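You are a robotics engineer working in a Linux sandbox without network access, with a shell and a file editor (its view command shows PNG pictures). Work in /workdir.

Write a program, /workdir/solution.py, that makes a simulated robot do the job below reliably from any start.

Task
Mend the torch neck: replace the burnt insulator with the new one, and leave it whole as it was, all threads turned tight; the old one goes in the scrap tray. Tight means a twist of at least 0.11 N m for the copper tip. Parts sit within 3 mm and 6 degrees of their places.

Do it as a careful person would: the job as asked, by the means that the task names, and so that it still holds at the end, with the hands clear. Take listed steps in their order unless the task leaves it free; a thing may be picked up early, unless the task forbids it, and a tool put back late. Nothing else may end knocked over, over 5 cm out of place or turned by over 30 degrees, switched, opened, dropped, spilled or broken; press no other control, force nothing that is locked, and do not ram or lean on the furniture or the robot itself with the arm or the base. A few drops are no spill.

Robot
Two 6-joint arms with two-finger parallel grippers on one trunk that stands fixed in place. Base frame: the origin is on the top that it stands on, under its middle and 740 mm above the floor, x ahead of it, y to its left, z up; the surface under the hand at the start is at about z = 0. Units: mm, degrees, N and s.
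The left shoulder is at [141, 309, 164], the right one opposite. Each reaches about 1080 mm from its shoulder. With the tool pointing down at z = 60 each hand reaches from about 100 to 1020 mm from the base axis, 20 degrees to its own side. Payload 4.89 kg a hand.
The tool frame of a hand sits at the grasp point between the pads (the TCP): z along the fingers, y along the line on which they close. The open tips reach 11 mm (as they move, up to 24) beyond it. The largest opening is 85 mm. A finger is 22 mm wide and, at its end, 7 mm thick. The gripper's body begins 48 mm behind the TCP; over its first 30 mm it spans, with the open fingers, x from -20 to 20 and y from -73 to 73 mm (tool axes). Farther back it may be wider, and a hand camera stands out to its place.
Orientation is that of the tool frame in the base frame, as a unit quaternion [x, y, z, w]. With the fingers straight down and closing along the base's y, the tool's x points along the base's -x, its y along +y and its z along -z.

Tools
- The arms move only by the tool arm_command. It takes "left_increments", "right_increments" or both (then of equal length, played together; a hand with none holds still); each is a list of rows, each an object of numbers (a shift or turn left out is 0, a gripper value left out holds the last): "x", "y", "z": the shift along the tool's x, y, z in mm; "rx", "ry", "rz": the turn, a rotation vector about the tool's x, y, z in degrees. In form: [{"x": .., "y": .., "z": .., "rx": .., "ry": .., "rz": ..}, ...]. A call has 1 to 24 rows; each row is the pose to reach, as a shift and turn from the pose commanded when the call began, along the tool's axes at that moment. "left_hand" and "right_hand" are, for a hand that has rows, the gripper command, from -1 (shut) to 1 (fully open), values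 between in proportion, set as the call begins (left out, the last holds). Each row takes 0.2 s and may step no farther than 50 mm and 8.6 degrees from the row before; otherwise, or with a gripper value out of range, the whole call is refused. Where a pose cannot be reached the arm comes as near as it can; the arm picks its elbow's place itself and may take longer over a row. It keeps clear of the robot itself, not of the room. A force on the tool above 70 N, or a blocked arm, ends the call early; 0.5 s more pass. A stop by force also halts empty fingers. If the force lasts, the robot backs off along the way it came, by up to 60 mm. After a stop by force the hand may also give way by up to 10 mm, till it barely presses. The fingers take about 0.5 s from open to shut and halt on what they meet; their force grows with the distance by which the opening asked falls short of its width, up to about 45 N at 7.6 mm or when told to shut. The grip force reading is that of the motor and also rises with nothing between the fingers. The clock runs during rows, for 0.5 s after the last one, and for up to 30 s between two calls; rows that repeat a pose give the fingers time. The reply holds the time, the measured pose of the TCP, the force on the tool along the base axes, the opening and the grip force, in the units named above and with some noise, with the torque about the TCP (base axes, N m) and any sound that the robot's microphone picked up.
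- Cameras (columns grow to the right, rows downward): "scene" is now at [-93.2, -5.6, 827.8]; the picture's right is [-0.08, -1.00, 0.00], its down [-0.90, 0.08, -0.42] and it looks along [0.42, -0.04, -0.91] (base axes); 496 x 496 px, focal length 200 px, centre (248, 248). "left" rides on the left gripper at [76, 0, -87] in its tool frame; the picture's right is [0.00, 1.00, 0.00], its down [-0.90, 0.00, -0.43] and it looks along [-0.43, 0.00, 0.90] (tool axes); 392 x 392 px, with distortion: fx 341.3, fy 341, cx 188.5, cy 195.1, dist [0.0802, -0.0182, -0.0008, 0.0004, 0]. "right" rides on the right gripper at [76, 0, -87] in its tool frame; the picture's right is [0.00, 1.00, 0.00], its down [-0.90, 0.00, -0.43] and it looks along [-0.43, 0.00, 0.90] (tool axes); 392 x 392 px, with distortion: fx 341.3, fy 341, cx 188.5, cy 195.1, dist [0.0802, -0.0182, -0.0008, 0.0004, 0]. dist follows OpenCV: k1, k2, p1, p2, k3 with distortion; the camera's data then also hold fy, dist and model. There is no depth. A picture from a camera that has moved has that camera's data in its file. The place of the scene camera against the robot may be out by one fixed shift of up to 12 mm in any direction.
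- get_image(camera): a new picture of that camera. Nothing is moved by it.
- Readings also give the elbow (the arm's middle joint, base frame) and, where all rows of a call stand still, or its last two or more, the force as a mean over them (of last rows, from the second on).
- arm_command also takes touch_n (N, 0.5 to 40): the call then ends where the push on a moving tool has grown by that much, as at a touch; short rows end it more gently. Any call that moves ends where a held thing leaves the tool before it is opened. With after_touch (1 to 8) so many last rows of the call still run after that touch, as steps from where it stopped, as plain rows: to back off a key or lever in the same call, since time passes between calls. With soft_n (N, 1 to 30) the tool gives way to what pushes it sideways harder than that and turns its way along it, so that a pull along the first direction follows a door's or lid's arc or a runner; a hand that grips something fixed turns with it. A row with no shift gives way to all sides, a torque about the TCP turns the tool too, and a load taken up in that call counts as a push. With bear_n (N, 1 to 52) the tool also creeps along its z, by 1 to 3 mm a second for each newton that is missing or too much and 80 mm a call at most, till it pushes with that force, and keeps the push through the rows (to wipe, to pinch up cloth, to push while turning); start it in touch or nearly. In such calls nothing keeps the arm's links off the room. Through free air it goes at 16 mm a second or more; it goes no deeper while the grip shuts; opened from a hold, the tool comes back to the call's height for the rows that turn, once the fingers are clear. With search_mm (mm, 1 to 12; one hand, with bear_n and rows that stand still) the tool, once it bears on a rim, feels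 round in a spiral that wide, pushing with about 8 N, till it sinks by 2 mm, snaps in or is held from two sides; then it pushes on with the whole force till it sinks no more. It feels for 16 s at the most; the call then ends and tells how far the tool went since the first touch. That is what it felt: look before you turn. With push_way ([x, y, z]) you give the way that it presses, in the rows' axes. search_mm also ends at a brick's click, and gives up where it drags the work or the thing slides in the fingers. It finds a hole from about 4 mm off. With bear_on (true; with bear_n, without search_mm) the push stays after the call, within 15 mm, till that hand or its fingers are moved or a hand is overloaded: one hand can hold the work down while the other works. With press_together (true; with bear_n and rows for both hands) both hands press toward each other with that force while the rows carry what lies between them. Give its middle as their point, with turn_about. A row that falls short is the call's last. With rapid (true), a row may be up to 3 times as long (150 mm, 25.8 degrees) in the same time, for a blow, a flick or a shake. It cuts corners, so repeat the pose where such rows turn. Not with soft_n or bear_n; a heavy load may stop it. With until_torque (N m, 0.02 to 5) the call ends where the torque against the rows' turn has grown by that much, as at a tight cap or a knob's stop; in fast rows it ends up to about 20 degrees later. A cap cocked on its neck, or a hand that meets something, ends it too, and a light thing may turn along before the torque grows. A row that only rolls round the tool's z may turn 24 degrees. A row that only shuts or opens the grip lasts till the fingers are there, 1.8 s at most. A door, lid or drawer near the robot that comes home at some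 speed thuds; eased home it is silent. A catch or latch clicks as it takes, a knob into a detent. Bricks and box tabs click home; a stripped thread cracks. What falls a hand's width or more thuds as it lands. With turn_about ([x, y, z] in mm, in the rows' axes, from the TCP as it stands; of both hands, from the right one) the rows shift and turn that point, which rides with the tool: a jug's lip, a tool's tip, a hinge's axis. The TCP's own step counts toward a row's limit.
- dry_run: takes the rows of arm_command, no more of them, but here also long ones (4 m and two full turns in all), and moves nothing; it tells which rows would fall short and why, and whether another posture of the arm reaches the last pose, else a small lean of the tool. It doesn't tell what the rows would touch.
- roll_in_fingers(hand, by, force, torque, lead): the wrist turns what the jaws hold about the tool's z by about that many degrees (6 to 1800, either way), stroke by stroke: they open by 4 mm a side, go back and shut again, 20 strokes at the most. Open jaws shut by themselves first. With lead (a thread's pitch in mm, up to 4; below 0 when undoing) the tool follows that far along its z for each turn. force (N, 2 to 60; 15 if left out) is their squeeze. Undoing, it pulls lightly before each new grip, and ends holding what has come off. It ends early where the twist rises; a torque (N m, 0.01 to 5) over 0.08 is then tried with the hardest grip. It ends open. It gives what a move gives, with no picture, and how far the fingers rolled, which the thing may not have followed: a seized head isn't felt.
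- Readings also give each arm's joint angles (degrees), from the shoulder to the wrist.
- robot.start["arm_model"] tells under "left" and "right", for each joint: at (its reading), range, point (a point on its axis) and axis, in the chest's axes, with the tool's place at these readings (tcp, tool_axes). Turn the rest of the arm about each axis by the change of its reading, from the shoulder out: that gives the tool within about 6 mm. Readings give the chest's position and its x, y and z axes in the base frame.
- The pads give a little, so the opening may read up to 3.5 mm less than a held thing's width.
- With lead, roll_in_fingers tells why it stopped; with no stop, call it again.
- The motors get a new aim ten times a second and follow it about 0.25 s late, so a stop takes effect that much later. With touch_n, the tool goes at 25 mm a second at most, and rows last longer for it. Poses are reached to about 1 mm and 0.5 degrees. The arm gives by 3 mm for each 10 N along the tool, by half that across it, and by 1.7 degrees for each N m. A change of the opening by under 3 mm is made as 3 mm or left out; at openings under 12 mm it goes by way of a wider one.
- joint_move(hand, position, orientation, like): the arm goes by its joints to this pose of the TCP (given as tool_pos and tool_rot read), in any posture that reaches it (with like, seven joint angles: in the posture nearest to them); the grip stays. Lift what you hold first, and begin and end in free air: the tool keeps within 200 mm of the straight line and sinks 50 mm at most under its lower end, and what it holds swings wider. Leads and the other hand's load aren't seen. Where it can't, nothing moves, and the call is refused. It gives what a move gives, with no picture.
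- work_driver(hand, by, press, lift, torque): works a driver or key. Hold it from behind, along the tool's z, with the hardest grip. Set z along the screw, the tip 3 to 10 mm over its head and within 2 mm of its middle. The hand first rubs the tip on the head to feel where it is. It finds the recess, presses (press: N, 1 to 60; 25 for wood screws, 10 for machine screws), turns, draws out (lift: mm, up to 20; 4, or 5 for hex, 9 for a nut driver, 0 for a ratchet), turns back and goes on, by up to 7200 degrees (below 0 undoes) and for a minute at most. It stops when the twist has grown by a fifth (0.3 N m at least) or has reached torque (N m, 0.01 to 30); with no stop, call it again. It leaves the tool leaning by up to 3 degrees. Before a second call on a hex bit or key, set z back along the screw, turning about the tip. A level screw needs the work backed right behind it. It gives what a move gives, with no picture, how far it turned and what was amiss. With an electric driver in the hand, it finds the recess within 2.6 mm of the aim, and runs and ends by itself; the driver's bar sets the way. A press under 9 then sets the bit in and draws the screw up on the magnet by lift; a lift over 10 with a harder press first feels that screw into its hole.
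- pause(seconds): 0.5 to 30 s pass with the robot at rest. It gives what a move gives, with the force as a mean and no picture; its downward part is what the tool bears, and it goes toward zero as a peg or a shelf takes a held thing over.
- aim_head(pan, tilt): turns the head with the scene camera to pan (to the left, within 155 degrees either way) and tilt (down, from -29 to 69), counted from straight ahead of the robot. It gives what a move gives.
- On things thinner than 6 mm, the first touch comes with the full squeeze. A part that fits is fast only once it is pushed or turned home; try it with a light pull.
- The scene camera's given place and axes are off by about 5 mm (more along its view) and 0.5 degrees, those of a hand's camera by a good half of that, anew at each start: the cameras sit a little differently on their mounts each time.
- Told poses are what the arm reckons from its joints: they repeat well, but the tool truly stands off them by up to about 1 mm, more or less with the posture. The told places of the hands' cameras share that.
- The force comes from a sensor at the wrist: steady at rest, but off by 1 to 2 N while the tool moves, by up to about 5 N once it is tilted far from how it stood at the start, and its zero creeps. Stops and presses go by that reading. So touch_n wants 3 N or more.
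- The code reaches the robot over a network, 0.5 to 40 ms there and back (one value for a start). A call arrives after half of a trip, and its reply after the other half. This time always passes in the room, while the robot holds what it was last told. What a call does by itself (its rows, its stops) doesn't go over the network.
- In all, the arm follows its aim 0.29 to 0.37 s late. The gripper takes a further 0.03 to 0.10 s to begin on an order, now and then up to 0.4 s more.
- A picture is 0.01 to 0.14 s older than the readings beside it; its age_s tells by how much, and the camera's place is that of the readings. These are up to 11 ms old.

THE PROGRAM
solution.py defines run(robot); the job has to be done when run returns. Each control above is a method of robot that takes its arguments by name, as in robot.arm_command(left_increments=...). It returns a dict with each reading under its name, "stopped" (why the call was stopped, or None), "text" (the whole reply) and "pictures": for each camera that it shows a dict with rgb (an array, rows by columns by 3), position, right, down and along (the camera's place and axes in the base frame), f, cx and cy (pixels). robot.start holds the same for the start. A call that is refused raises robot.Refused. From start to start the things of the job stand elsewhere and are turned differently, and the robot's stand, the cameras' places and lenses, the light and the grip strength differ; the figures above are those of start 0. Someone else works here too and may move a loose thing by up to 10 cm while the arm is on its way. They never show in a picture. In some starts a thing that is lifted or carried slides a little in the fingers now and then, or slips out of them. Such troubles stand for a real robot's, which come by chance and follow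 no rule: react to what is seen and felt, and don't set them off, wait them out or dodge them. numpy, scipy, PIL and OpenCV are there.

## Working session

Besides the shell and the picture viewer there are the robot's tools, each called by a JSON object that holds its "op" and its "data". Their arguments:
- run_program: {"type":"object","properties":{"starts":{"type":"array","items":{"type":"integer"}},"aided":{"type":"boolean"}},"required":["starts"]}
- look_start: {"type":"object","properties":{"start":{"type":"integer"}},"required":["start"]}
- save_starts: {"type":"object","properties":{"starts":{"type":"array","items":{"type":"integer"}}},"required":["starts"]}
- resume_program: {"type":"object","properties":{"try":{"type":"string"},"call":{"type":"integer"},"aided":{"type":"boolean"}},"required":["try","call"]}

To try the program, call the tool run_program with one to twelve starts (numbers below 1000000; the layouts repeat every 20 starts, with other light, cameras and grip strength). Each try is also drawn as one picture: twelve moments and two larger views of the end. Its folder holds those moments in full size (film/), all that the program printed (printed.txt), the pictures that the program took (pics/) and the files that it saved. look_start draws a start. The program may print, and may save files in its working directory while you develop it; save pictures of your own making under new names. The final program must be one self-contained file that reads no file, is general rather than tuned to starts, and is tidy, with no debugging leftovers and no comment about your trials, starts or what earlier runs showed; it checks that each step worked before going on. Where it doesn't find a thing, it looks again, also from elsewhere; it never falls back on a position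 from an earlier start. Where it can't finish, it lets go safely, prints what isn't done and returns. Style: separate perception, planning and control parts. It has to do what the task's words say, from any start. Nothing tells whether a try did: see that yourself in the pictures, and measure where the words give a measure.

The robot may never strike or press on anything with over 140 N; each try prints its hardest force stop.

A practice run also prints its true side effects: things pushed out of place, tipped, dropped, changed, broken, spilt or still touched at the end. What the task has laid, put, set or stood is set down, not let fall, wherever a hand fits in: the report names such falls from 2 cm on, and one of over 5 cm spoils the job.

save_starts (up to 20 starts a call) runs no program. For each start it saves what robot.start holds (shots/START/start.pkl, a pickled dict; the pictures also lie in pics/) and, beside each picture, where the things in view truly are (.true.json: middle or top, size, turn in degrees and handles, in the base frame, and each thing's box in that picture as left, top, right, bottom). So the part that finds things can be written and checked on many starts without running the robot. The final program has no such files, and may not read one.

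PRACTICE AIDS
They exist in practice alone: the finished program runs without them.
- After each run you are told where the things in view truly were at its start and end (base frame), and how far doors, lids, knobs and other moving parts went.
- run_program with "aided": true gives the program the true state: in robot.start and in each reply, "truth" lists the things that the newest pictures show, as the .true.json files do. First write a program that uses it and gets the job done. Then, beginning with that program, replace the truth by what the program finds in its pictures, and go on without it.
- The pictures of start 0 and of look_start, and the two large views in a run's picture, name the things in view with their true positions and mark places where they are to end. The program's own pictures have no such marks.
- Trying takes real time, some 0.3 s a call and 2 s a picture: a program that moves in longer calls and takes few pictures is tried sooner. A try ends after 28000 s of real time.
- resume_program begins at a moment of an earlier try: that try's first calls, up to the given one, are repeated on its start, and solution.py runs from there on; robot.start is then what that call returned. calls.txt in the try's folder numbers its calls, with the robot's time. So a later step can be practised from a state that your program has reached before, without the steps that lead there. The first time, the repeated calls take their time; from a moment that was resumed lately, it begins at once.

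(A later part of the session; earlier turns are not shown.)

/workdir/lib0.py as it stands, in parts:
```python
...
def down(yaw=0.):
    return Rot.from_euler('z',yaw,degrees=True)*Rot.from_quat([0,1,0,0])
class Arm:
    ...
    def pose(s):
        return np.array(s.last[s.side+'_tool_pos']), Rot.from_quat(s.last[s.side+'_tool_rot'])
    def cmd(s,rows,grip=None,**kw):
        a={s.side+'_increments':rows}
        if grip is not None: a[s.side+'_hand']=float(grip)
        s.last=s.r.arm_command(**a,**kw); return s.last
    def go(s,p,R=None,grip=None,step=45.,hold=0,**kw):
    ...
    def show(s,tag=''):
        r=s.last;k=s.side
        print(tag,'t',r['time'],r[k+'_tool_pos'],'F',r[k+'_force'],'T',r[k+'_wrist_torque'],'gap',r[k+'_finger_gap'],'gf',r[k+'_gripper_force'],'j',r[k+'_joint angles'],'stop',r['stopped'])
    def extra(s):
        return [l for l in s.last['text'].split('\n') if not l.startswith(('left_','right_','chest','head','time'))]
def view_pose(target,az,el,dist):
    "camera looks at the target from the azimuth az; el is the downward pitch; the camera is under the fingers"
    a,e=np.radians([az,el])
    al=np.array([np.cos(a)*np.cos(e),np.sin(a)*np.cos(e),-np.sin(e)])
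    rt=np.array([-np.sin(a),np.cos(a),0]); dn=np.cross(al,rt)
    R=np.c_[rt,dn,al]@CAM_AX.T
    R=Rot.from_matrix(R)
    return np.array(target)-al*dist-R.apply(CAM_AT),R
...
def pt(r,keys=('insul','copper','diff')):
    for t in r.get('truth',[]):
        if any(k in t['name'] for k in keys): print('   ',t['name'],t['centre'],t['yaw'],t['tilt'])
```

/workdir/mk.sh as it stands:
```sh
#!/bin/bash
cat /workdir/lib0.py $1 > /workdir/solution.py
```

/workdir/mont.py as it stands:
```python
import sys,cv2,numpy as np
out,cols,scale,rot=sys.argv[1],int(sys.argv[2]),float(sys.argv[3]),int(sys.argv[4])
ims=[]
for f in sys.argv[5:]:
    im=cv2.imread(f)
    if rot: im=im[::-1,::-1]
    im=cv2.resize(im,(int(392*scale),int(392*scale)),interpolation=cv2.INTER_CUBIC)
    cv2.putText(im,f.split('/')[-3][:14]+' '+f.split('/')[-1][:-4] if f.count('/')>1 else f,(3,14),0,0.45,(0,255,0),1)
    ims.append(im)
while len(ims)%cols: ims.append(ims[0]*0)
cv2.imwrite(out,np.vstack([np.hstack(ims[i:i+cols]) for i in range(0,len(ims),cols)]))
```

{"op": "resume_program", "data": {"try": "runs/004_start6", "call": 30, "aided": true}}

```text
start 6: the program ran to its end; ended at 198 s after 30 calls; force stops 0; side effects: neck tip is still touched; picture: runs/005_start6/film.png
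truly, at the start (base frame, mm): new insulator middle [207.0, -16.0, 8.0], turned -5.0 degrees; copper nozzle middle [305.0, 95.0, 109.0], turned -90.0 degrees; neck scrap top [381.0, -56.0, 4.0], turned 37.0 degrees; leaflet middle [528.0, 324.0, 133.0], turned -82.0 degrees; ball valve lever middle [526.0, -349.0, 48.0], turned to 0.0 degrees (shut 90.0, open 0.0); scrap tray middle [381.0, -56.0, 14.0], turned 37.0 degrees; ball valve middle [520.0, -335.0, 22.0], turned -65.0 degrees
truly, at the end (base frame, mm): new insulator middle [207.0, -16.0, 8.0], turned -5.0 degrees; gas diffuser middle [305.0, 95.0, 99.0], turned -90.0 degrees; copper tip middle [305.0, 96.0, 132.0], turned -29.0 degrees; copper nozzle middle [230.0, 210.0, 35.0], turned -90.0 degrees; burnt insulator middle [305.0, 95.0, 82.0], turned -90.0 degrees; neck scrap top [381.0, -56.0, 4.0], turned 37.0 degrees; scrap tray middle [381.0, -56.0, 14.0], turned 37.0 degrees; leaflet middle [528.0, 324.0, 133.0], turned -82.0 degrees; ball valve lever middle [526.0, -349.0, 48.0], turned to 0.0 degrees (shut 90.0, open 0.0); ball valve middle [520.0, -335.0, 22.0], turned -65.0 degrees
truly, parts that move: ball valve lever turns from 90 (shut) to 0 (open) degrees: 0 at the start, 0 to 0 on the way, 0 at the end
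 1.2] T [0.03, -0.06, 0.01] gap 14.9 gf 57.7 j [33.8, -6.3, 0.0, 128.7, 122.3, 90.1, 43.5] stop None
turn t 46.7 [304.9, 95.1, 134.7] F [0.2, -0.1, 0.1] T [0.01, 0.03, -0.01] gap 14.9 gf 57.8 j [33.8, -6.3, 0.0, 128.7, 122.3, 90.1, 45.4] stop None
turn t 48.1 [304.9, 95.1, 134.7] F [-0.7, 0.1, 1.1] T [-0.02, -0.12, -0.02] gap 14.9 gf 57.6 j [33.8, -6.3, 0.0, 128.7, 122.3, 90.1, 47.6] stop None
turn t 49.6 [304.9, 95.1, 134.7] F [-0.2, -0.4, 0.6] T [0.08, -0.03, 0.0] gap 14.9 gf 57.6 j [33.8, -6.3, 0.0, 128.7, 122.3, 90.1, 49.6] stop None
turn t 51.0 [304.9, 95.1, 134.8] F [-0.8, -0.2, 0.6] T [0.04, -0.12, 0.01] gap 14.9 gf 57.4 j [33.8, -6.3, 0.0, 128.7, 122.3, 90.1, 51.7] stop None
turn t 52.5 [304.9, 95.1, 134.8] F [0.1, -0.3, 0.8] T [0.04, 0.02, -0.01] gap 14.9 gf 57.5 j [33.8, -6.3, 0.0, 128.7, 122.3, 90.0, 53.4] stop None
    copper tip [305.0, 95.0, 121.0] -70.0 0
turn t 54.1 [305.0, 95.1, 134.8] F [-0.5, 0.2, 3.3] T [0.03, 0.02, 0.0] gap 14.9 gf 57.9 j [33.8, -6.3, 0.0, 128.6, 122.3, 90.0, 78.8] stop None
    copper tip [305.0, 95.0, 121.0] -45.0 0
turn t 55.8 [305.0, 95.1, 134.9] F [-1.1, 0.2, 2.9] T [0.05, -0.06, 0.0] gap 14.9 gf 57.6 j [33.8, -6.3, 0.0, 128.6, 122.3, 90.0, 103.6] stop None
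    copper tip [305.0, 95.0, 121.0] -20.0 0
turn t 57.4 [305.0, 95.1, 135.0] F [-1.0, 0.3, 2.4] T [0.06, -0.02, 0.01] gap 14.9 gf 57.7 j [33.8, -6.3, 0.0, 128.6, 122.3, 90.0, 128.6] stop None
    copper tip [305.0, 95.0, 121.0] 5.0 0
turn t 59.0 [305.2, 94.9, 135.2] F [-0.7, 0.6, 2.7] T [0.01, 0.03, -0.02] gap 14.9 gf 58.0 j [33.7, -6.3, 0.0, 128.6, 122.3, 90.0, 153.6] stop None
    copper tip [305.0, 95.0, 121.0] 30.0 0
open t 60.5 [305.2, 95.1, 134.0] F [-0.3, -0.1, 0.6] T [0.04, -0.05, 0.02] gap 25.1 gf 0.2 j [33.7, -6.3, 0.0, 128.7, 122.4, 90.0, 153.6] stop None
pre t 64.5 [304.9, 95.2, 133.8] F [-0.2, -0.1, 0.0] T [0.04, -0.05, 0.0] gap 25.1 gf 0.0 j [33.8, -6.3, 0.0, 128.8, 122.6, 90.0, 33.7] stop None
roll t 127.9 [305.2, 95.5, 137.2] F [-0.3, 0.0, 0.3] T [0.02, -0.05, 0.0] gap 22.4 gf 0.0 j [33.6, -6.8, 0.0, 128.8, 122.3, 89.8, 152.9] stop None
['fingers rolled: -840.0', 'strokes: 6']
    copper tip [305.0, 95.0, 124.0] 149.0 0
roll t 198.3 [305.0, 95.0, 145.4] F [-0.7, 0.1, 0.4] T [-0.02, -0.1, 0.01] gap 14.9 gf 57.7 j [34.3, -7.3, 0.0, 127.7, 120.7, 90.8, 153.8] stop it has come off its thread and is still held
['fingers rolled: -900.0', 'strokes: 6', 'stopped: it has come off its thread and is still held']
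    copper tip [305.0, 96.0, 132.0] -29.0 0
```

```bash
cd /workdir; head -14 runs/005_start6/printed.txt | cut -c1-200; tail -8 runs/005_start6/calls.txt; P=runs/005_start6/pics; python3 mont.py my/a.png 4 1.25 1 $(ls $P/*_left.png | sed -n '2p;3p;9p;10p')
```

```text
pre t 36.6 [304.9, 95.3, 134.5] F [-0.4, 0.1, 0.3] T [-0.02, -0.05, 0.0] gap 30.0 gf 0.0 j [33.8, -6.3, 0.0, 128.7, 122.4, 90.1, 33.9] stop None
    new insulator [207.0, -16.0, 8.0] -5.0 0
    gas diffuser [305.0, 95.0, 99.0] -90.0 0
    copper tip [305.0, 95.0, 121.0] -90.0 0
    copper nozzle [230.0, 210.0, 35.0] -90.0 0
    burnt insulator [305.0, 95.0, 82.0] -90.0 0
grip t 38.0 [304.9, 95.2, 134.7] F [-0.2, -0.8, 1.3] T [0.04, -0.04, 0.05] gap 14.9 gf 57.3 j [33.8, -6.3, 0.0, 128.7, 122.4, 90.1, 33.4] stop None
["left joints allow a turn about the tool's z of: [200.0, -140.0]"]
    new insulator [207.0, -16.0, 8.0] -5.0 0
    gas diffuser [305.0, 95.0, 99.0] -90.0 0
    copper tip [305.0, 95.0, 121.0] -90.0 0
    copper nozzle [230.0, 210.0, 35.0] -90.0 0
    burnt insulator [305.0, 95.0, 82.0] -90.0 0
turn t 39.5 [304.9, 95.2, 134.7] F [0.3, -0.1, 0.5] T [0.01, 0.02, -0.02] gap 14.9 gf 57.6 j [33.8, -6.3, 0.0, 128.7, 122.4, 90.1, 35.4] stop None
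53 59.0 s arm_command
54 59.1 s get_image
55 60.5 s arm_command
56 64.5 s arm_command
57 127.9 s roll_in_fingers
58 127.9 s get_image
59 198.3 s roll_in_fingers
60 198.3 s get_image
```

View /workdir/my/a.png

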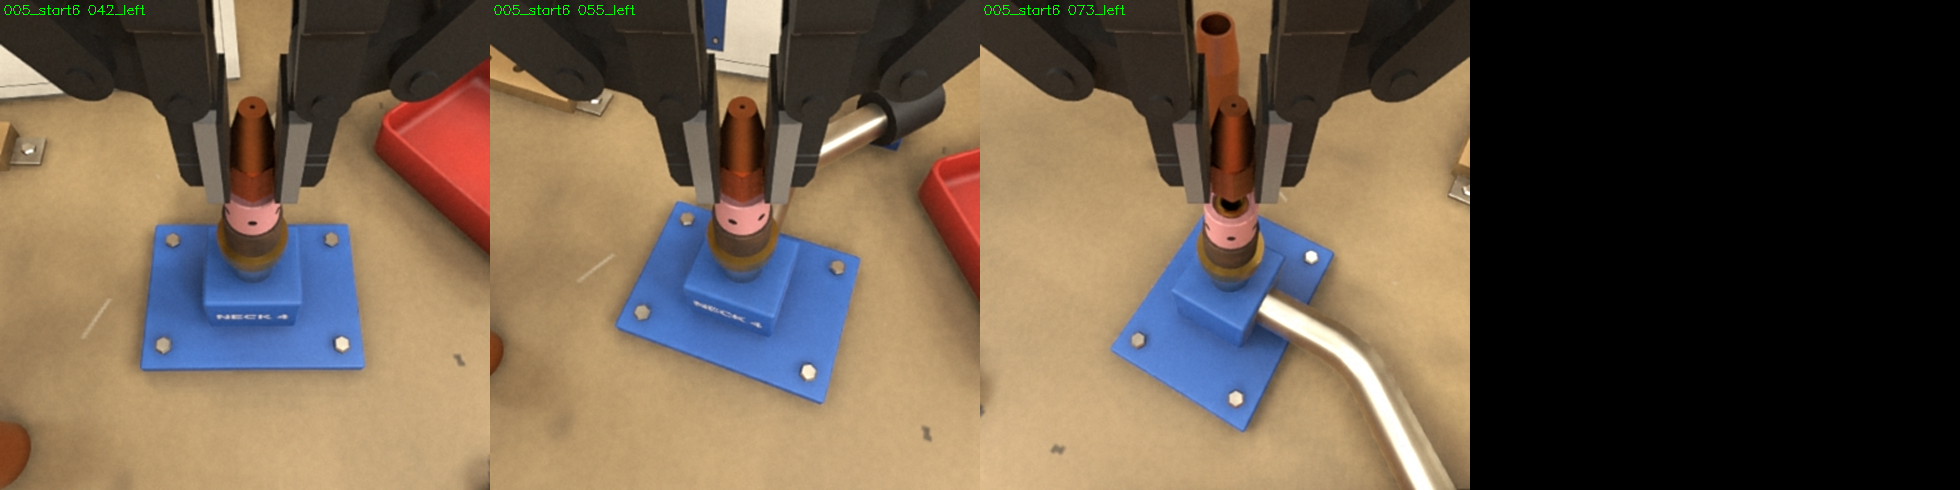

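```bash
cd /workdir; cat >> lib0.py <<'EOF'
def ray(pic,u,v):
    K=np.array([[pic['f'],0,pic['cx']],[0,pic.get('fy',pic['f']),pic['cy']],[0,0,1]])
    x,y=cv2.undistortPoints(np.array([[[u,v]]],float),K,np.array(pic.get('dist',np.zeros(5)),float))[0,0]
    return x*np.array(pic['right'])+y*np.array(pic['down'])+np.array(pic['along'])
def onz(pic,u,v,z):
    d=ray(pic,u,v); o=np.array(pic['position']); return o+d*(z-o[2])/d[2]
EOF
python3 - <<'EOF'
from lib0 import *
import json
p=json.load(open('runs/003_start6/pics/020_left.json'))
for u,v in [(321,302),(381,302),(441,302),(277,272),(484,272),(277,335),(490,335)]:
    print([onz(p,391-u/1.6,391-v/1.6,z) for z in (10,16,20)])
print(onz(p,391-277/1.6,391-344/1.6,0))
p=json.load(open('runs/003_start6/pics/014_left.json'))
for u,v in [(750-490,909-490),(796-490,916-490),(844-490,924-490)]:
    print([onz(p,391-u/1.25,391-v/1.25,z) for z in (10,16,20)])
EOF
cat > e4.py <<'EOF'
import time
def run(robot):
    t0=time.time()
    L=Arm(robot,'left'); R=Arm(robot,'right')
    L.go([305,95,200]); L.show()
    L.go([305,95,200],down(0)); pt(robot.get_image(camera='left'),['tip'])
    L.go([330,400,250],down(0)); L.show()
    R.go([305,95,330],down(0)); R.show()
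    R.go([305,95,160],down(0),grip=-0.2); R.show()
    R.go([305,95,116],down(0),hold=2); R.show(); robot.get_image(camera='right')
    R.cmd([{}]*3,grip=-0.6); R.show('grip'); robot.get_image(camera='right')
    for i in range(3):
        R.cmd([{'z':-3.}]*3); R.show('pull')
    R.go([305,95,150]); R.show(); pt(robot.get_image(camera='right'))
    R.go([200,95,150]); R.go([200,95,40]); R.go([200,95,15],touch_n=3); R.show()
    R.cmd([{}]*3,grip=-0.2); R.show('open')
    R.go([200,95,150]); pt(robot.get_image(camera='right'))
    R.go([305,95,150]); R.go([305,95,100],hold=2);R.show(); robot.get_image(camera='right')
    R.cmd([{}]*3,grip=-1); R.show('grip'); robot.get_image(camera='right')
    for i in range(4):
        R.cmd([{'z':-3.}]*3); R.show('pull')
    R.go([305,95,150]); R.show(); pt(robot.get_image(camera='right'))
    R.go([381,-56,150]); R.go([381,-56,50]); R.go([381,-56,20],touch_n=3); R.show()
    R.cmd([{}]*3,grip=-0.2); R.show('open')
    R.go([381,-56,150]); pt(robot.get_image(camera='right'))
    R.go([305,95,150],grip=1); robot.get_image(camera='right')
    R.go([305,95,100]); robot.get_image(camera='right')
    R.go([305,95,150])
    p,Rr=view_pose([305,95,95],0,25,130)
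    R.go(p+[0,0,40],Rr);R.go(p,Rr); R.show(); robot.get_image(camera='right')
    R.go([305,95,200],down(0))
    print(time.time()-t0)
EOF
./mk.sh e4.py
```

```text
[array([401.23, 309.17,  10.  ]), array([398.27, 309.17,  16.  ]), array([396.29, 309.17,  20.  ])]
[array([401.1 , 285.06,  10.  ]), array([398.14, 285.79,  16.  ]), array([396.17, 286.27,  20.  ])]
[array([400.97, 261.05,  10.  ]), array([398.01, 262.51,  16.  ]), array([396.04, 263.49,  20.  ])]
[array([415.14, 327.26,  10.  ]), array([411.75, 326.71,  16.  ]), array([409.49, 326.33,  20.  ])]
[array([414.6 , 242.22,  10.  ]), array([411.22, 244.26,  16.  ]), array([408.97, 245.61,  20.  ])]
[array([386.94, 326.41,  10.  ]), array([384.41, 325.88,  16.  ]), array([382.72, 325.53,  20.  ])]
[array([386.55, 243.55,  10.  ]), array([384.03, 245.55,  16.  ]), array([382.35, 246.88,  20.  ])]
[387.18 327.18   0.  ]
[array([400.82, 309.87,  10.  ]), array([398.27, 309.64,  16.  ]), array([396.58, 309.49,  20.  ])]
[array([400.67, 286.16,  10.  ]), array([398.13, 286.57,  16.  ]), array([396.43, 286.85,  20.  ])]
[array([400.32, 262.12,  10.  ]), array([397.79, 263.18,  16.  ]), array([396.1 , 263.89,  20.  ])]
```

{"op": "resume_program", "data": {"try": "runs/005_start6", "call": 60, "aided": true}}

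```text
start 6: the program ran to its end; ended at 248 s after 47 calls; force stops 0; side effects: neck tip is still touched; picture: runs/006_start6/film.png
truly, at the start (base frame, mm): new insulator middle [207.0, -16.0, 8.0], turned -5.0 degrees; copper nozzle middle [305.0, 95.0, 109.0], turned -90.0 degrees; neck scrap top [381.0, -56.0, 4.0], turned 37.0 degrees; leaflet middle [528.0, 324.0, 133.0], turned -82.0 degrees; ball valve lever middle [526.0, -349.0, 48.0], turned to 0.0 degrees (shut 90.0, open 0.0); scrap tray middle [381.0, -56.0, 14.0], turned 37.0 degrees; ball valve middle [520.0, -335.0, 22.0], turned -65.0 degrees
truly, at the end (base frame, mm): new insulator middle [207.0, -16.0, 8.0], turned -5.0 degrees; gas diffuser middle [200.0, 95.0, 9.0], turned -90.0 degrees; copper tip middle [331.0, 399.0, 234.0], turned -147.0 degrees; copper nozzle middle [230.0, 210.0, 35.0], turned -90.0 degrees; burnt insulator middle [382.0, -56.0, 12.0], turned -90.0 degrees; neck scrap top [381.0, -56.0, 4.0], turned 37.0 degrees; scrap tray middle [381.0, -56.0, 14.0], turned 37.0 degrees; leaflet middle [528.0, 324.0, 133.0], turned -82.0 degrees
truly, parts that move: ball valve lever turns from 90 (shut) to 0 (open) degrees: 0 at the start, 0 to 0 on the way, 0 at the end
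 as far along as the tool got
open t 222.1 [200.0, 95.3, 25.5] F [0.3, 0.3, 0.0] T [-0.06, 0.04, 0.02] gap 34.3 gf 0.1 j [60.3, 21.4, 0.0, 116.7, 138.2, 90.1, 60.3] stop None
    new insulator [207.0, -16.0, 8.0] -5.0 0
    gas diffuser [200.0, 95.0, 9.0] -90.0 0
    copper tip [331.0, 399.0, 234.0] -147.0 0
    copper nozzle [230.0, 210.0, 35.0] -90.0 0
    burnt insulator [305.0, 95.0, 82.0] -90.0 0
 t 226.1 [304.7, 95.0, 100.0] F [0.2, 0.5, 0.6] T [-0.07, 0.03, 0.01] gap 34.3 gf 0.1 j [51.0, 18.3, 0.0, 106.9, 125.2, 90.1, 51.0] stop None
grip t 227.5 [304.7, 95.0, 100.2] F [0.2, -0.1, 1.0] T [-0.01, 0.02, 0.02] gap 22.1 gf 58.1 j [51.0, 18.3, 0.0, 106.9, 125.2, 90.1, 51.0] stop None
pull t 228.8 [304.6, 94.9, 103.1] F [0.0, -0.2, 0.1] T [0.02, -0.02, 0.0] gap 22.1 gf 57.8 j [51.0, 18.0, 0.0, 106.7, 124.7, 90.1, 51.0] stop None
pull t 230.0 [304.7, 94.8, 105.9] F [0.9, 0.0, 0.4] T [0.0, 0.13, -0.01] gap 22.1 gf 57.6 j [51.0, 17.8, 0.0, 106.5, 124.3, 90.1, 51.0] stop None
pull t 231.3 [304.6, 94.8, 109.1] F [0.1, -0.2, 0.3] T [0.04, 0.0, -0.01] gap 22.1 gf 57.5 j [51.0, 17.6, 0.0, 106.3, 123.9, 90.1, 51.0] stop None
pull t 232.5 [304.5, 94.8, 111.8] F [0.0, -0.3, -0.1] T [0.03, 0.0, -0.02] gap 22.1 gf 57.2 j [51.0, 17.3, 0.0, 106.1, 123.5, 90.1, 51.0] stop None
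 t 233.3 [304.7, 95.1, 150.4] F [-0.1, 0.0, 0.1] T [0.0, -0.03, -0.02] gap 22.1 gf 57.6 j [51.0, 14.6, 0.0, 103.1, 117.8, 90.1, 51.0] stop None
    new insulator [207.0, -16.0, 8.0] -5.0 0
    gas diffuser [200.0, 95.0, 9.0] -90.0 0
    copper tip [331.0, 399.0, 234.0] -147.0 0
    copper nozzle [230.0, 210.0, 35.0] -90.0 0
    burnt insulator [305.0, 95.0, 132.0] -90.0 0
 t 237.8 [381.6, -55.8, 30.0] F [0.2, 0.0, 1.3] T [0.03, -0.03, 0.01] gap 22.1 gf 57.8 j [32.6, 15.8, 0.0, 124.4, 140.3, 90.1, 32.6] stop stopped in row 1 (right hand): the force on the tool changed by as much as was asked; the commanded pose now lies on the row's line, as far along as the tool got
open t 239.2 [381.5, -55.8, 30.0] F [-0.3, -0.4, 0.5] T [0.05, -0.04, 0.02] gap 33.7 gf 0.1 j [32.6, 15.8, 0.0, 124.4, 140.3, 90.1, 32.6] stop None
    new insulator [207.0, -16.0, 8.0] -5.0 0
    gas diffuser [200.0, 95.0, 9.0] -90.0 0
    copper tip [331.0, 399.0, 234.0] -147.0 0
    copper nozzle [230.0, 210.0, 35.0] -90.0 0
    burnt insulator [382.0, -56.0, 12.0] -90.0 0
 t 246.5 [301.7, 94.6, 131.8] F [-1.1, -0.5, 2.4] T [0.12, 0.12, 0.04] gap 84.8 gf 0.0 j [65.6, 18.8, 0.0, 116.9, 154.3, 125.7, 59.4] stop None
116.79269623756409
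```

```bash
cd /workdir; cat runs/006_start6/printed.txt | cut -c1-200; P=runs/006_start6/pics; python3 mont.py my/a.png 4 1.25 1 $(ls $P/*_right.png $P/*_left.png | sort| tail -n +3)
```

```text
 t 199.3 [305.0, 95.0, 200.5] F [-0.2, -0.3, -0.3] T [0.08, -0.04, 0.0] gap 14.9 gf 57.8 j [34.3, -11.2, 0.0, 121.9, 111.0, 90.8, 153.8] stop None
    copper tip [305.0, 95.0, 182.0] -146.0 0
 t 205.1 [330.5, 399.1, 250.8] F [0.0, -0.1, -0.1] T [0.03, -0.02, 0.0] gap 14.9 gf 58.0 j [-25.1, -37.0, 0.0, 128.6, 91.6, 90.1, -25.2] stop None
 t 207.3 [304.5, 94.7, 329.8] F [0.1, -0.3, 0.4] T [0.05, 0.0, 0.0] gap 85.1 gf 0.1 j [51.1, 8.5, 0.0, 83.3, 91.8, 90.2, 51.1] stop None
 t 208.8 [305.3, 95.9, 160.1] F [0.1, 0.0, 0.7] T [0.0, 0.01, 0.02] gap 34.0 gf 0.1 j [50.9, 14.1, 0.0, 102.2, 116.3, 89.7, 50.9] stop None
 t 210.0 [304.7, 95.0, 116.3] F [0.5, 0.1, 0.7] T [0.0, 0.06, 0.03] gap 34.0 gf 0.1 j [51.0, 17.0, 0.0, 105.7, 122.8, 90.1, 51.0] stop None
grip t 212.1 [304.7, 95.0, 116.2] F [0.2, 0.1, 0.6] T [-0.02, 0.03, 0.03] gap 18.8 gf 12.1 j [51.0, 17.0, 0.0, 105.7, 122.8, 90.1, 51.0] stop None
pull t 213.4 [304.8, 95.0, 119.2] F [0.4, -0.2, 0.3] T [0.05, 0.05, 0.0] gap 18.8 gf 12.0 j [51.0, 16.8, 0.0, 105.5, 122.4, 90.1, 51.0] stop None
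pull t 214.6 [304.6, 95.1, 122.2] F [0.1, 0.4, -0.3] T [-0.06, 0.0, -0.02] gap 18.8 gf 11.7 j [51.0, 16.6, 0.0, 105.3, 122.0, 90.1, 51.0] stop None
pull t 215.8 [304.7, 94.9, 125.3] F [0.7, 0.0, 0.0] T [0.02, 0.08, -0.01] gap 18.8 gf 12.0 j [51.0, 16.3, 0.0, 105.1, 121.5, 90.1, 51.0] stop None
 t 216.7 [304.7, 95.0, 150.3] F [-0.1, 0.2, -0.3] T [-0.04, -0.02, -0.02] gap 18.8 gf 11.6 j [51.0, 14.6, 0.0, 103.2, 117.9, 90.1, 51.0] stop None
    new insulator [207.0, -16.0, 8.0] -5.0 0
    gas diffuser [305.0, 95.0, 133.0] -90.0 0
    copper tip [331.0, 399.0, 234.0] -147.0 0
    copper nozzle [230.0, 210.0, 35.0] -90.0 0
    burnt insulator [305.0, 95.0, 82.0] -90.0 0
 t 220.7 [200.1, 95.3, 25.6] F [0.3, 0.3, 0.6] T [-0.05, 0.04, 0.02] gap 18.8 gf 11.8 j [60.3, 21.4, 0.0, 116.7, 138.2, 90.1, 60.3] stop stopped in row 1 (right hand): the force on the tool changed by
open t 222.1 [200.0, 95.3, 25.5] F [0.3, 0.3, 0.0] T [-0.06, 0.04, 0.02] gap 34.3 gf 0.1 j [60.3, 21.4, 0.0, 116.7, 138.2, 90.1, 60.3] stop None
    new insulator [207.0, -16.0, 8.0] -5.0 0
    gas diffuser [200.0, 95.0, 9.0] -90.0 0
    copper tip [331.0, 399.0, 234.0] -147.0 0
    copper nozzle [230.0, 210.0, 35.0] -90.0 0
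    burnt insulator [305.0, 95.0, 82.0] -90.0 0
 t 226.1 [304.7, 95.0, 100.0] F [0.2, 0.5, 0.6] T [-0.07, 0.03, 0.01] gap 34.3 gf 0.1 j [51.0, 18.3, 0.0, 106.9, 125.2, 90.1, 51.0] stop None
grip t 227.5 [304.7, 95.0, 100.2] F [0.2, -0.1, 1.0] T [-0.01, 0.02, 0.02] gap 22.1 gf 58.1 j [51.0, 18.3, 0.0, 106.9, 125.2, 90.1, 51.0] stop None
pull t 228.8 [304.6, 94.9, 103.1] F [0.0, -0.2, 0.1] T [0.02, -0.02, 0.0] gap 22.1 gf 57.8 j [51.0, 18.0, 0.0, 106.7, 124.7, 90.1, 51.0] stop None
pull t 230.0 [304.7, 94.8, 105.9] F [0.9, 0.0, 0.4] T [0.0, 0.13, -0.01] gap 22.1 gf 57.6 j [51.0, 17.8, 0.0, 106.5, 124.3, 90.1, 51.0] stop None
pull t 231.3 [304.6, 94.8, 109.1] F [0.1, -0.2, 0.3] T [0.04, 0.0, -0.01] gap 22.1 gf 57.5 j [51.0, 17.6, 0.0, 106.3, 123.9, 90.1, 51.0] stop None
pull t 232.5 [304.5, 94.8, 111.8] F [0.0, -0.3, -0.1] T [0.03, 0.0, -0.02] gap 22.1 gf 57.2 j [51.0, 17.3, 0.0, 106.1, 123.5, 90.1, 51.0] stop None
 t 233.3 [304.7, 95.1, 150.4] F [-0.1, 0.0, 0.1] T [0.0, -0.03, -0.02] gap 22.1 gf 57.6 j [51.0, 14.6, 0.0, 103.1, 117.8, 90.1, 51.0] stop None
    new insulator [207.0, -16.0, 8.0] -5.0 0
    gas diffuser [200.0, 95.0, 9.0] -90.0 0
    copper tip [331.0, 399.0, 234.0] -147.0 0
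    copper nozzle [230.0, 210.0, 35.0] -90.0 0
    burnt insulator [305.0, 95.0, 132.0] -90.0 0
 t 237.8 [381.6, -55.8, 30.0] F [0.2, 0.0, 1.3] T [0.03, -0.03, 0.01] gap 22.1 gf 57.8 j [32.6, 15.8, 0.0, 124.4, 140.3, 90.1, 32.6] stop stopped in row 1 (right hand): the force on the tool changed b
open t 239.2 [381.5, -55.8, 30.0] F [-0.3, -0.4, 0.5] T [0.05, -0.04, 0.02] gap 33.7 gf 0.1 j [32.6, 15.8, 0.0, 124.4, 140.3, 90.1, 32.6] stop None
    new insulator [207.0, -16.0, 8.0] -5.0 0
    gas diffuser [200.0, 95.0, 9.0] -90.0 0
    copper tip [331.0, 399.0, 234.0] -147.0 0
    copper nozzle [230.0, 210.0, 35.0] -90.0 0
    burnt insulator [382.0, -56.0, 12.0] -90.0 0
 t 246.5 [301.7, 94.6, 131.8] F [-1.1, -0.5, 2.4] T [0.12, 0.12, 0.04] gap 84.8 gf 0.0 j [65.6, 18.8, 0.0, 116.9, 154.3, 125.7, 59.4] stop None
116.79269623756409
```

View /workdir/my/a.png

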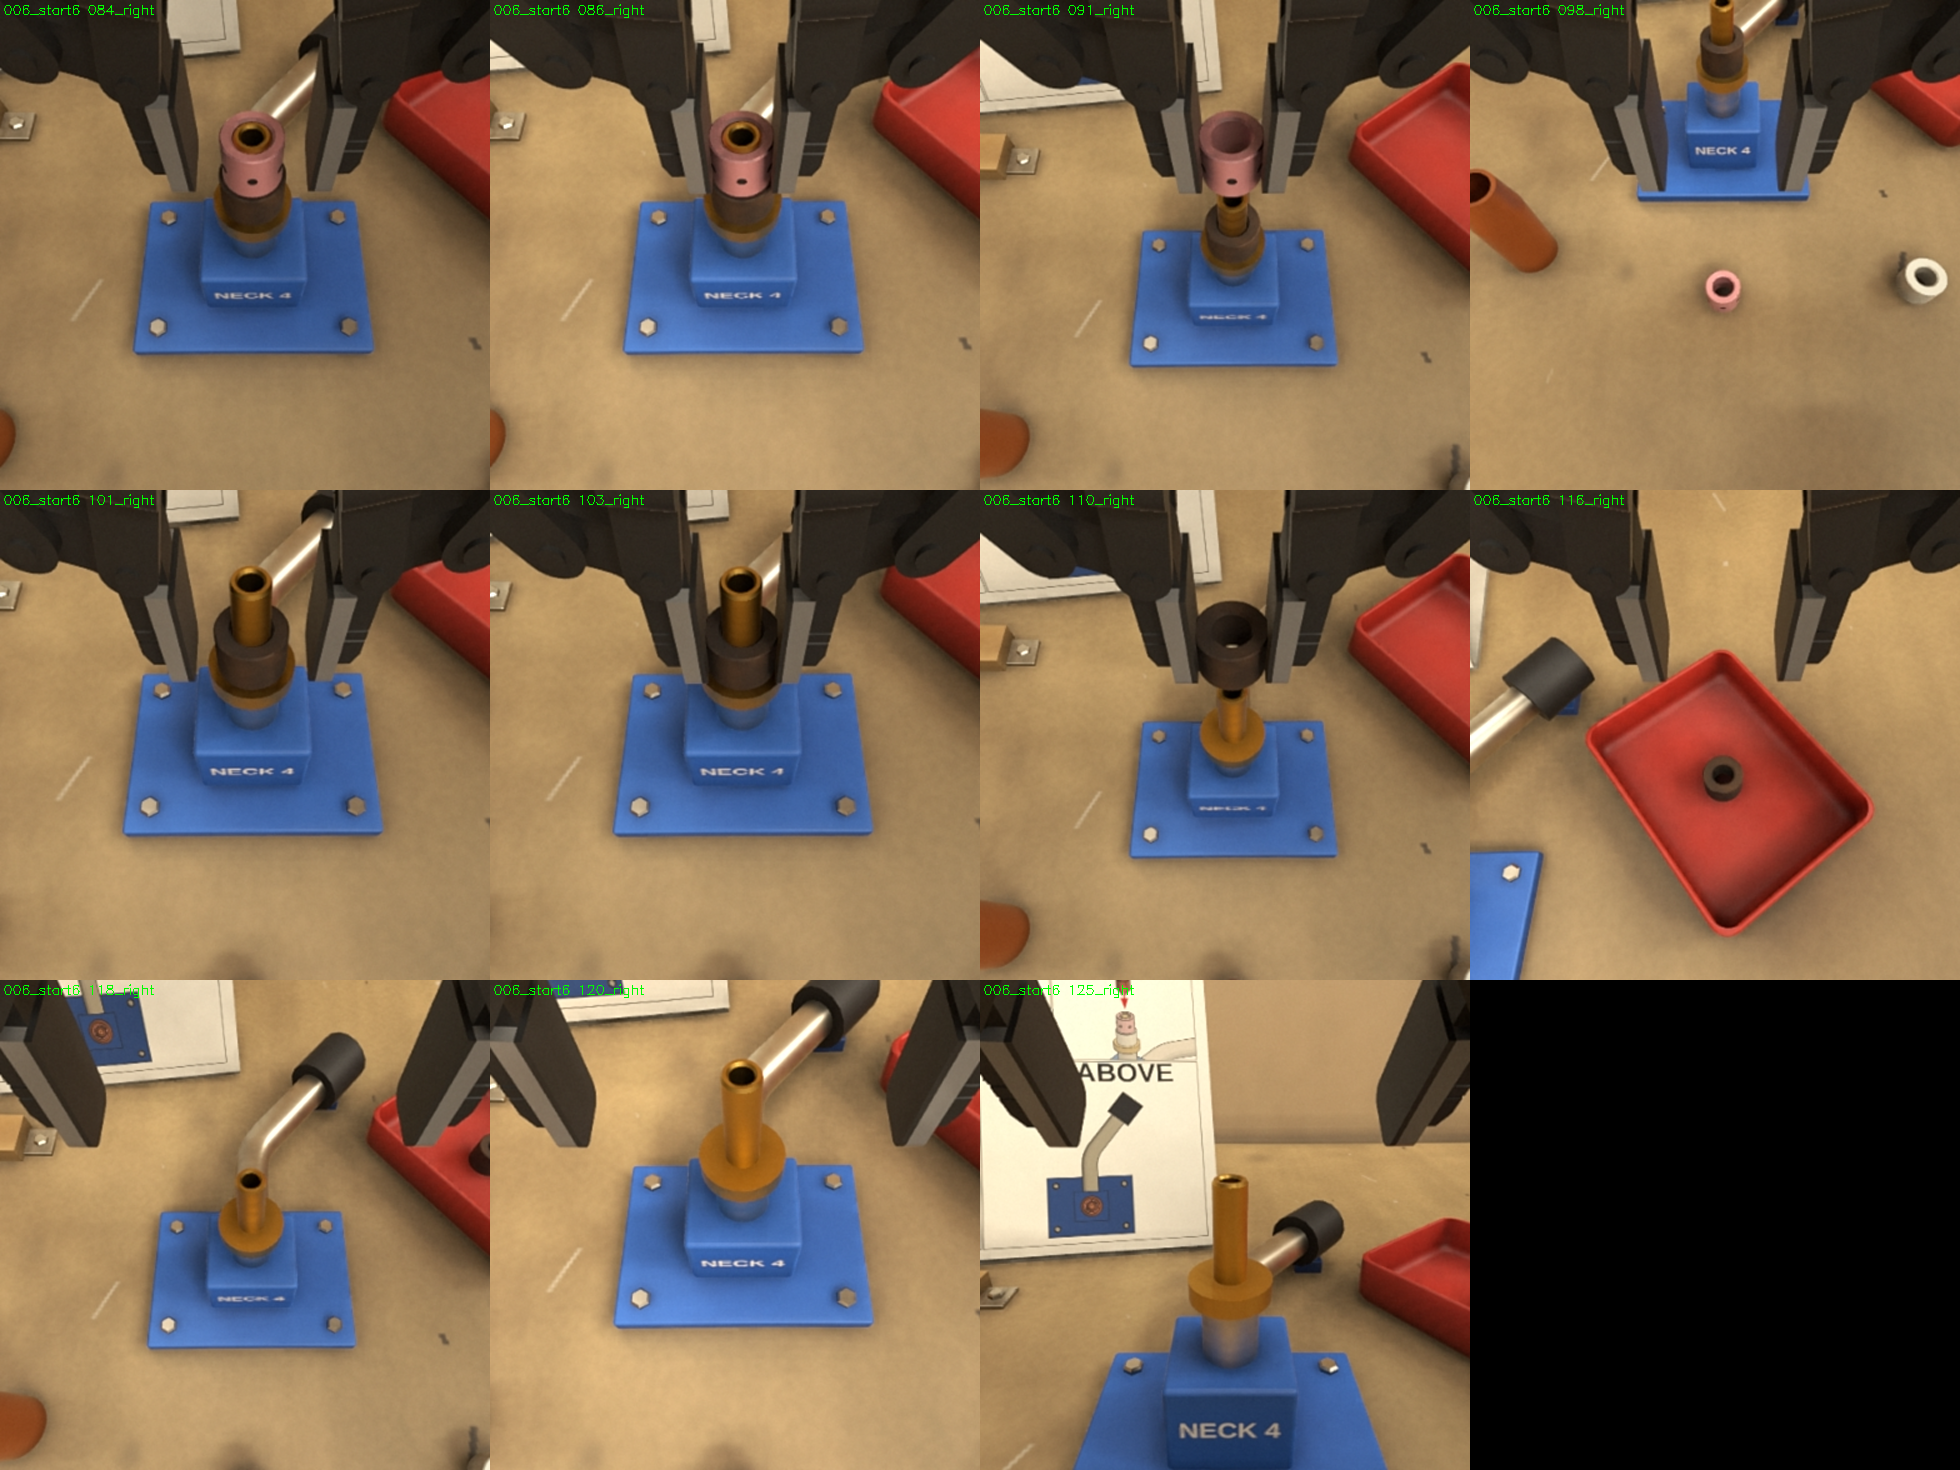

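```bash
cd /workdir; ls runs/006_start6/pics | grep png | tr '\n' ' '; cat runs/006_start6/pics/07[0-9]_left.json; python3 mont.py my/a.png 3 1.6 1 runs/005_start6/pics/073_left.png runs/006_start6/pics/07[4-9]_left.png; tail -3 runs/006_start6/calls.txt
```

```text
075_left.png 078_left.png 084_right.png 086_right.png 091_right.png 098_right.png 101_right.png 103_right.png 110_right.png 116_right.png 118_right.png 120_right.png 125_right.png {"position": [342.2, 27.5, 231.7], "right": [-0.8707, -0.4917, -0.0141], "down": [-0.4488, 0.7822, 0.4321], "along": [-0.2014, 0.3825, -0.9017], "f": 341.3, "cx": 188.5, "cy": 195.1, "fy": 341.0, "dist": [0.0802, -0.0182, -0.0008, 0.0004, 0], "model": "radial", "age_s": 0.106}{"position": [229.4, 94.8, 286.0], "right": [-0.0026, 1.0, -0.005], "down": [0.903, 0.0046, 0.4297], "along": [0.4297, -0.0034, -0.903], "f": 341.3, "cx": 188.5, "cy": 195.1, "fy": 341.0, "dist": [0.0802, -0.0182, -0.0008, 0.0004, 0], "model": "radial", "age_s": 0.085}105 246.5 s arm_command
106 246.5 s get_image
107 248.2 s arm_command
```

View /workdir/my/a.png

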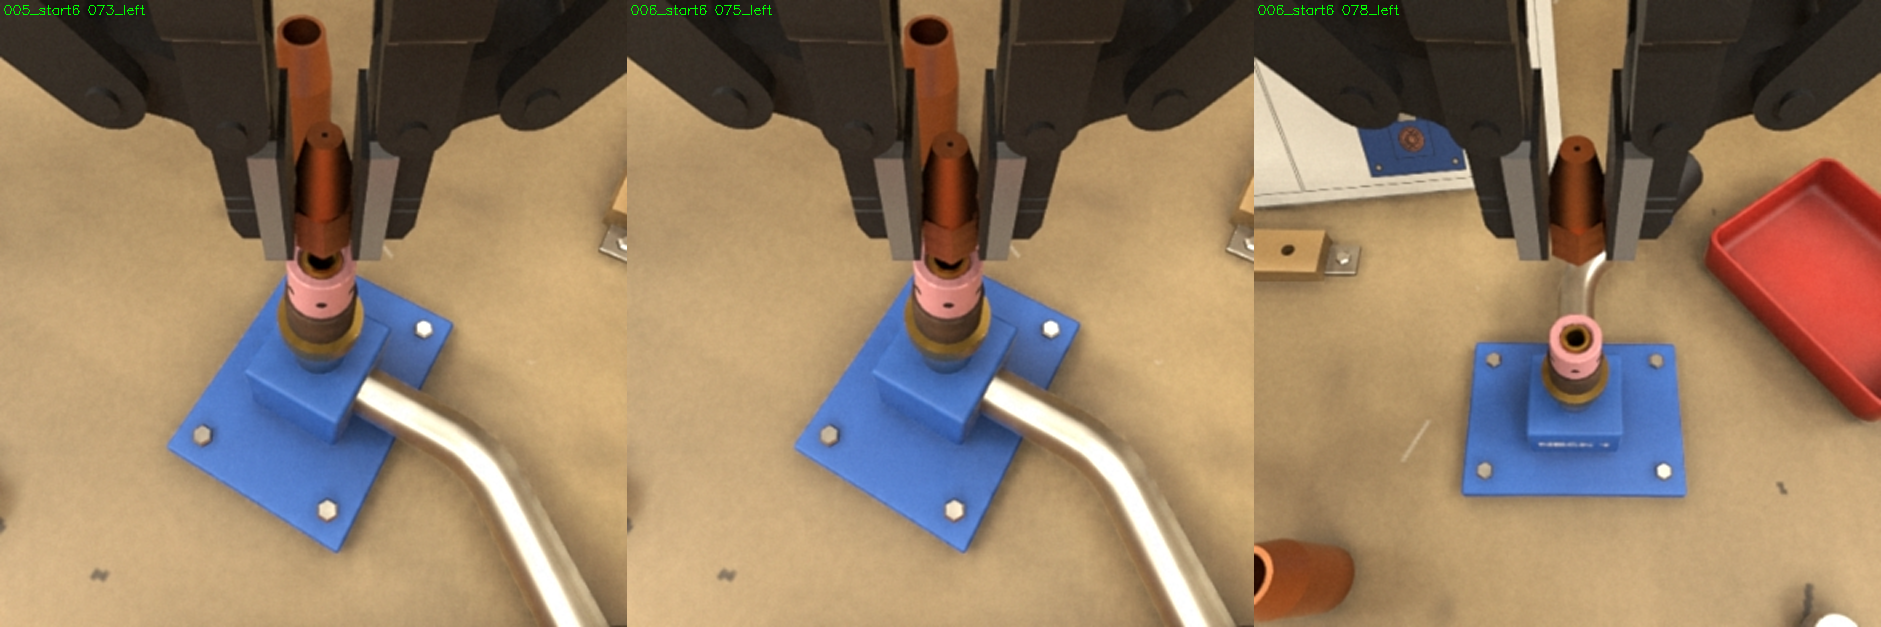

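```bash
cd /workdir; cat >> lib0.py <<'EOF'
def goto(A,p,R=None,**kw):
    A.go(p,R,**kw)
    if np.linalg.norm(A.pose()[0]-p)>0.3: A.go(p,R)
def brief(A,tag=''):
    r=A.last;k=A.side
    print(tag,r['time'],r[k+'_tool_pos'],'F',r[k+'_force'],'T',r[k+'_wrist_torque'],'gap',r[k+'_finger_gap'],(r['stopped'] or '')[:70])
EOF
cat > e5.py <<'EOF'
import time
def run(robot):
    t0=time.time()
    L=Arm(robot,'left'); R=Arm(robot,'right')
    R.go([207,-16,150],grip=-0.1); goto(R,[207,-16,27]); brief(R)
    R.cmd([{}]*3,grip=-1); brief(R,'grip')
    R.go([207,-16,150]); R.go([305,95,150]); 
    for dx in (0,0.7,1.4,2.1):
        goto(R,[305+dx,95,138]); brief(R,'over')
        R.go([305+dx,95,126],touch_n=4,step=2); brief(R,'dx %s'%dx)
        R.go([305+dx,95,138])
    goto(R,[305,95,138]);
    R.go([305,95,95],touch_n=4,step=5); brief(R,'home')
    R.cmd([{}]*3,grip=-0.2); brief(R,'open')
    R.go([305,95,150]); pt(robot.get_image(camera='right'))
    R.go([200,95,150]); goto(R,[200,95,27]); R.cmd([{}]*3,grip=-1); brief(R,'grip')
    R.go([200,95,150]); R.go([305,95,150]);
    goto(R,[307.5,95,138]); R.go([307.5,95,126],touch_n=4,step=2); brief(R,'rim')
    R.cmd([{}]*2,bear_n=6,search_mm=4); brief(R,'search'); print(R.extra())
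    R.cmd([{'z':-1}]); 
    R.cmd([{}]*3,grip=-0.2); brief(R,'open')
    R.go([305,95,200]); pt(robot.get_image(camera='right'))
    R.go([330,-250,250])
    print(time.time()-t0)
    L.go([305,95,200],down(0)); goto(L,[305,95,152]); pt(robot.get_image(camera='left'),['tip'])
    L.go([305,95,130],touch_n=4,step=2); brief(L,'touch'); pt(robot.get_image(camera='left'),['tip'])
    for k in range(4):
        L.last=robot.roll_in_fingers(hand='left',by=1800,lead=1.25,force=20,torque=0.16); brief(L,'roll'); print(L.extra())
        pt(robot.get_image(camera='left'),['tip'])
        if L.last['stopped']: break
    print(time.time()-t0)
EOF
./mk.sh e5.py
```

```text
(no output)
```

{"op": "resume_program", "data": {"try": "runs/006_start6", "call": 107, "aided": true}}

```text
start 6: the program ran to its end; ended at 432 s after 53 calls; force stops 0; side effects: none; picture: runs/007_start6/film.png
truly, at the start (base frame, mm): new insulator middle [207.0, -16.0, 8.0], turned -5.0 degrees; copper nozzle middle [305.0, 95.0, 109.0], turned -90.0 degrees; neck scrap top [381.0, -56.0, 4.0], turned 37.0 degrees; leaflet middle [528.0, 324.0, 133.0], turned -82.0 degrees; ball valve lever middle [526.0, -349.0, 48.0], turned to 0.0 degrees (shut 90.0, open 0.0); scrap tray middle [381.0, -56.0, 14.0], turned 37.0 degrees; ball valve middle [520.0, -335.0, 22.0], turned -65.0 degrees
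truly, at the end (base frame, mm): new insulator middle [305.0, 95.0, 82.0], turned -6.0 degrees; gas diffuser middle [305.0, 95.0, 99.0], turned -75.0 degrees; copper tip middle [305.0, 95.0, 121.0], turned 153.0 degrees; copper nozzle middle [230.0, 210.0, 35.0], turned -90.0 degrees; burnt insulator middle [382.0, -56.0, 12.0], turned -90.0 degrees; neck scrap top [381.0, -56.0, 4.0], turned 37.0 degrees; scrap tray middle [381.0, -56.0, 14.0], turned 37.0 degrees; ball valve lever middle [526.0, -349.0, 48.0], turned to 0.0 degrees (shut 90.0, open 0.0); ball valve middle [520.0, -335.0, 22.0], turned -65.0 degrees; leaflet middle [528.0, 324.0, 133.0], turned -82.0 degrees
truly, parts that move: ball valve lever turns from 90 (shut) to 0 (open) degrees: 0 at the start, 0 to 0 on the way, 0 at the end
, 0.03, 0.0] gap 22.1 stopped in row 7 (right hand): the force on the tool changed by as muc
over 270.9 [306.6, 95.0, 137.9] F [0.4, -0.1, 0.2] T [0.01, 0.03, -0.02] gap 22.1 
dx 2.1 272.2 [306.5, 95.2, 133.5] F [-1.2, -0.1, 0.8] T [0.05, -0.08, 0.0] gap 22.1 stopped in row 4 (right hand): the force on the tool changed by as muc
home 277.3 [304.8, 95.2, 100.1] F [-0.2, 0.1, 1.7] T [-0.01, -0.02, 0.01] gap 22.1 stopped in row 9 (right hand): the force on the tool changed by as muc
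open 278.7 [304.8, 95.2, 100.1] F [-0.3, 0.2, 1.1] T [-0.03, -0.03, 0.02] gap 34.3 
    new insulator [305.0, 95.0, 82.0] -6.0 0
    gas diffuser [200.0, 95.0, 9.0] -75.0 0
    copper tip [330.0, 399.0, 235.0] -147.0 0
    copper nozzle [230.0, 210.0, 35.0] -90.0 0
    burnt insulator [382.0, -56.0, 12.0] -90.0 0
grip 284.6 [200.4, 95.2, 26.3] F [0.0, 0.4, 0.8] T [-0.04, -0.03, 0.02] gap 18.5 
rim 290.1 [307.1, 95.1, 134.0] F [-0.6, 0.4, 0.7] T [-0.06, -0.06, 0.02] gap 18.5 stopped in row 4 (right hand): the force on the tool changed by as muc
search 294.4 [306.0, 94.8, 116.5] F [-0.3, -0.4, 0.4] T [0.04, -0.05, 0.01] gap 18.5 stopped in row 2 (right hand): it sank and bears again, or is held fro
["right joints allow a turn about the tool's z of: [120.0, -220.0]", 'the right tool went since the first touch: [-0.9, -0.4, -17.3]', 'stopped in row 2 (right hand): it sank and bears again, or is held from two sides; the commanded pose is now the measured one']
open 296.7 [306.0, 94.9, 117.2] F [-0.5, -0.6, 0.3] T [0.08, -0.08, 0.01] gap 34.3 
    new insulator [305.0, 95.0, 82.0] -6.0 0
    gas diffuser [305.0, 95.0, 99.0] -75.0 0
    copper tip [330.0, 399.0, 235.0] -147.0 0
    copper nozzle [230.0, 210.0, 35.0] -90.0 0
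    burnt insulator [382.0, -56.0, 12.0] -90.0 0
111.54758286476135
    copper tip [306.0, 95.0, 136.0] -147.0 0
touch 305.9 [304.8, 95.0, 143.3] F [-0.1, -0.3, 1.3] T [0.05, 0.03, 0.0] gap 14.9 stopped in row 7 (left hand): the force on the tool changed by as much
    copper tip [305.0, 95.0, 127.0] -147.0 0
roll 367.7 [305.2, 94.9, 138.4] F [-0.1, 0.2, 0.3] T [-0.02, -0.03, 0.01] gap 22.4 
['fingers rolled: 1080.0', 'strokes: 7']
    copper tip [305.0, 95.0, 124.0] -147.0 0
roll 431.9 [304.8, 94.6, 136.2] F [0.0, 0.2, 0.3] T [0.0, 0.01, 0.01] gap 22.1 the twist at the wrist rose to the torque asked for
['fingers rolled: 767.0', 'strokes: 7', 'stopped: the twist at the wrist rose to the torque asked for']
    copper tip [305.0, 95.0, 121.0] 153.0 0
332.9623692035675
```

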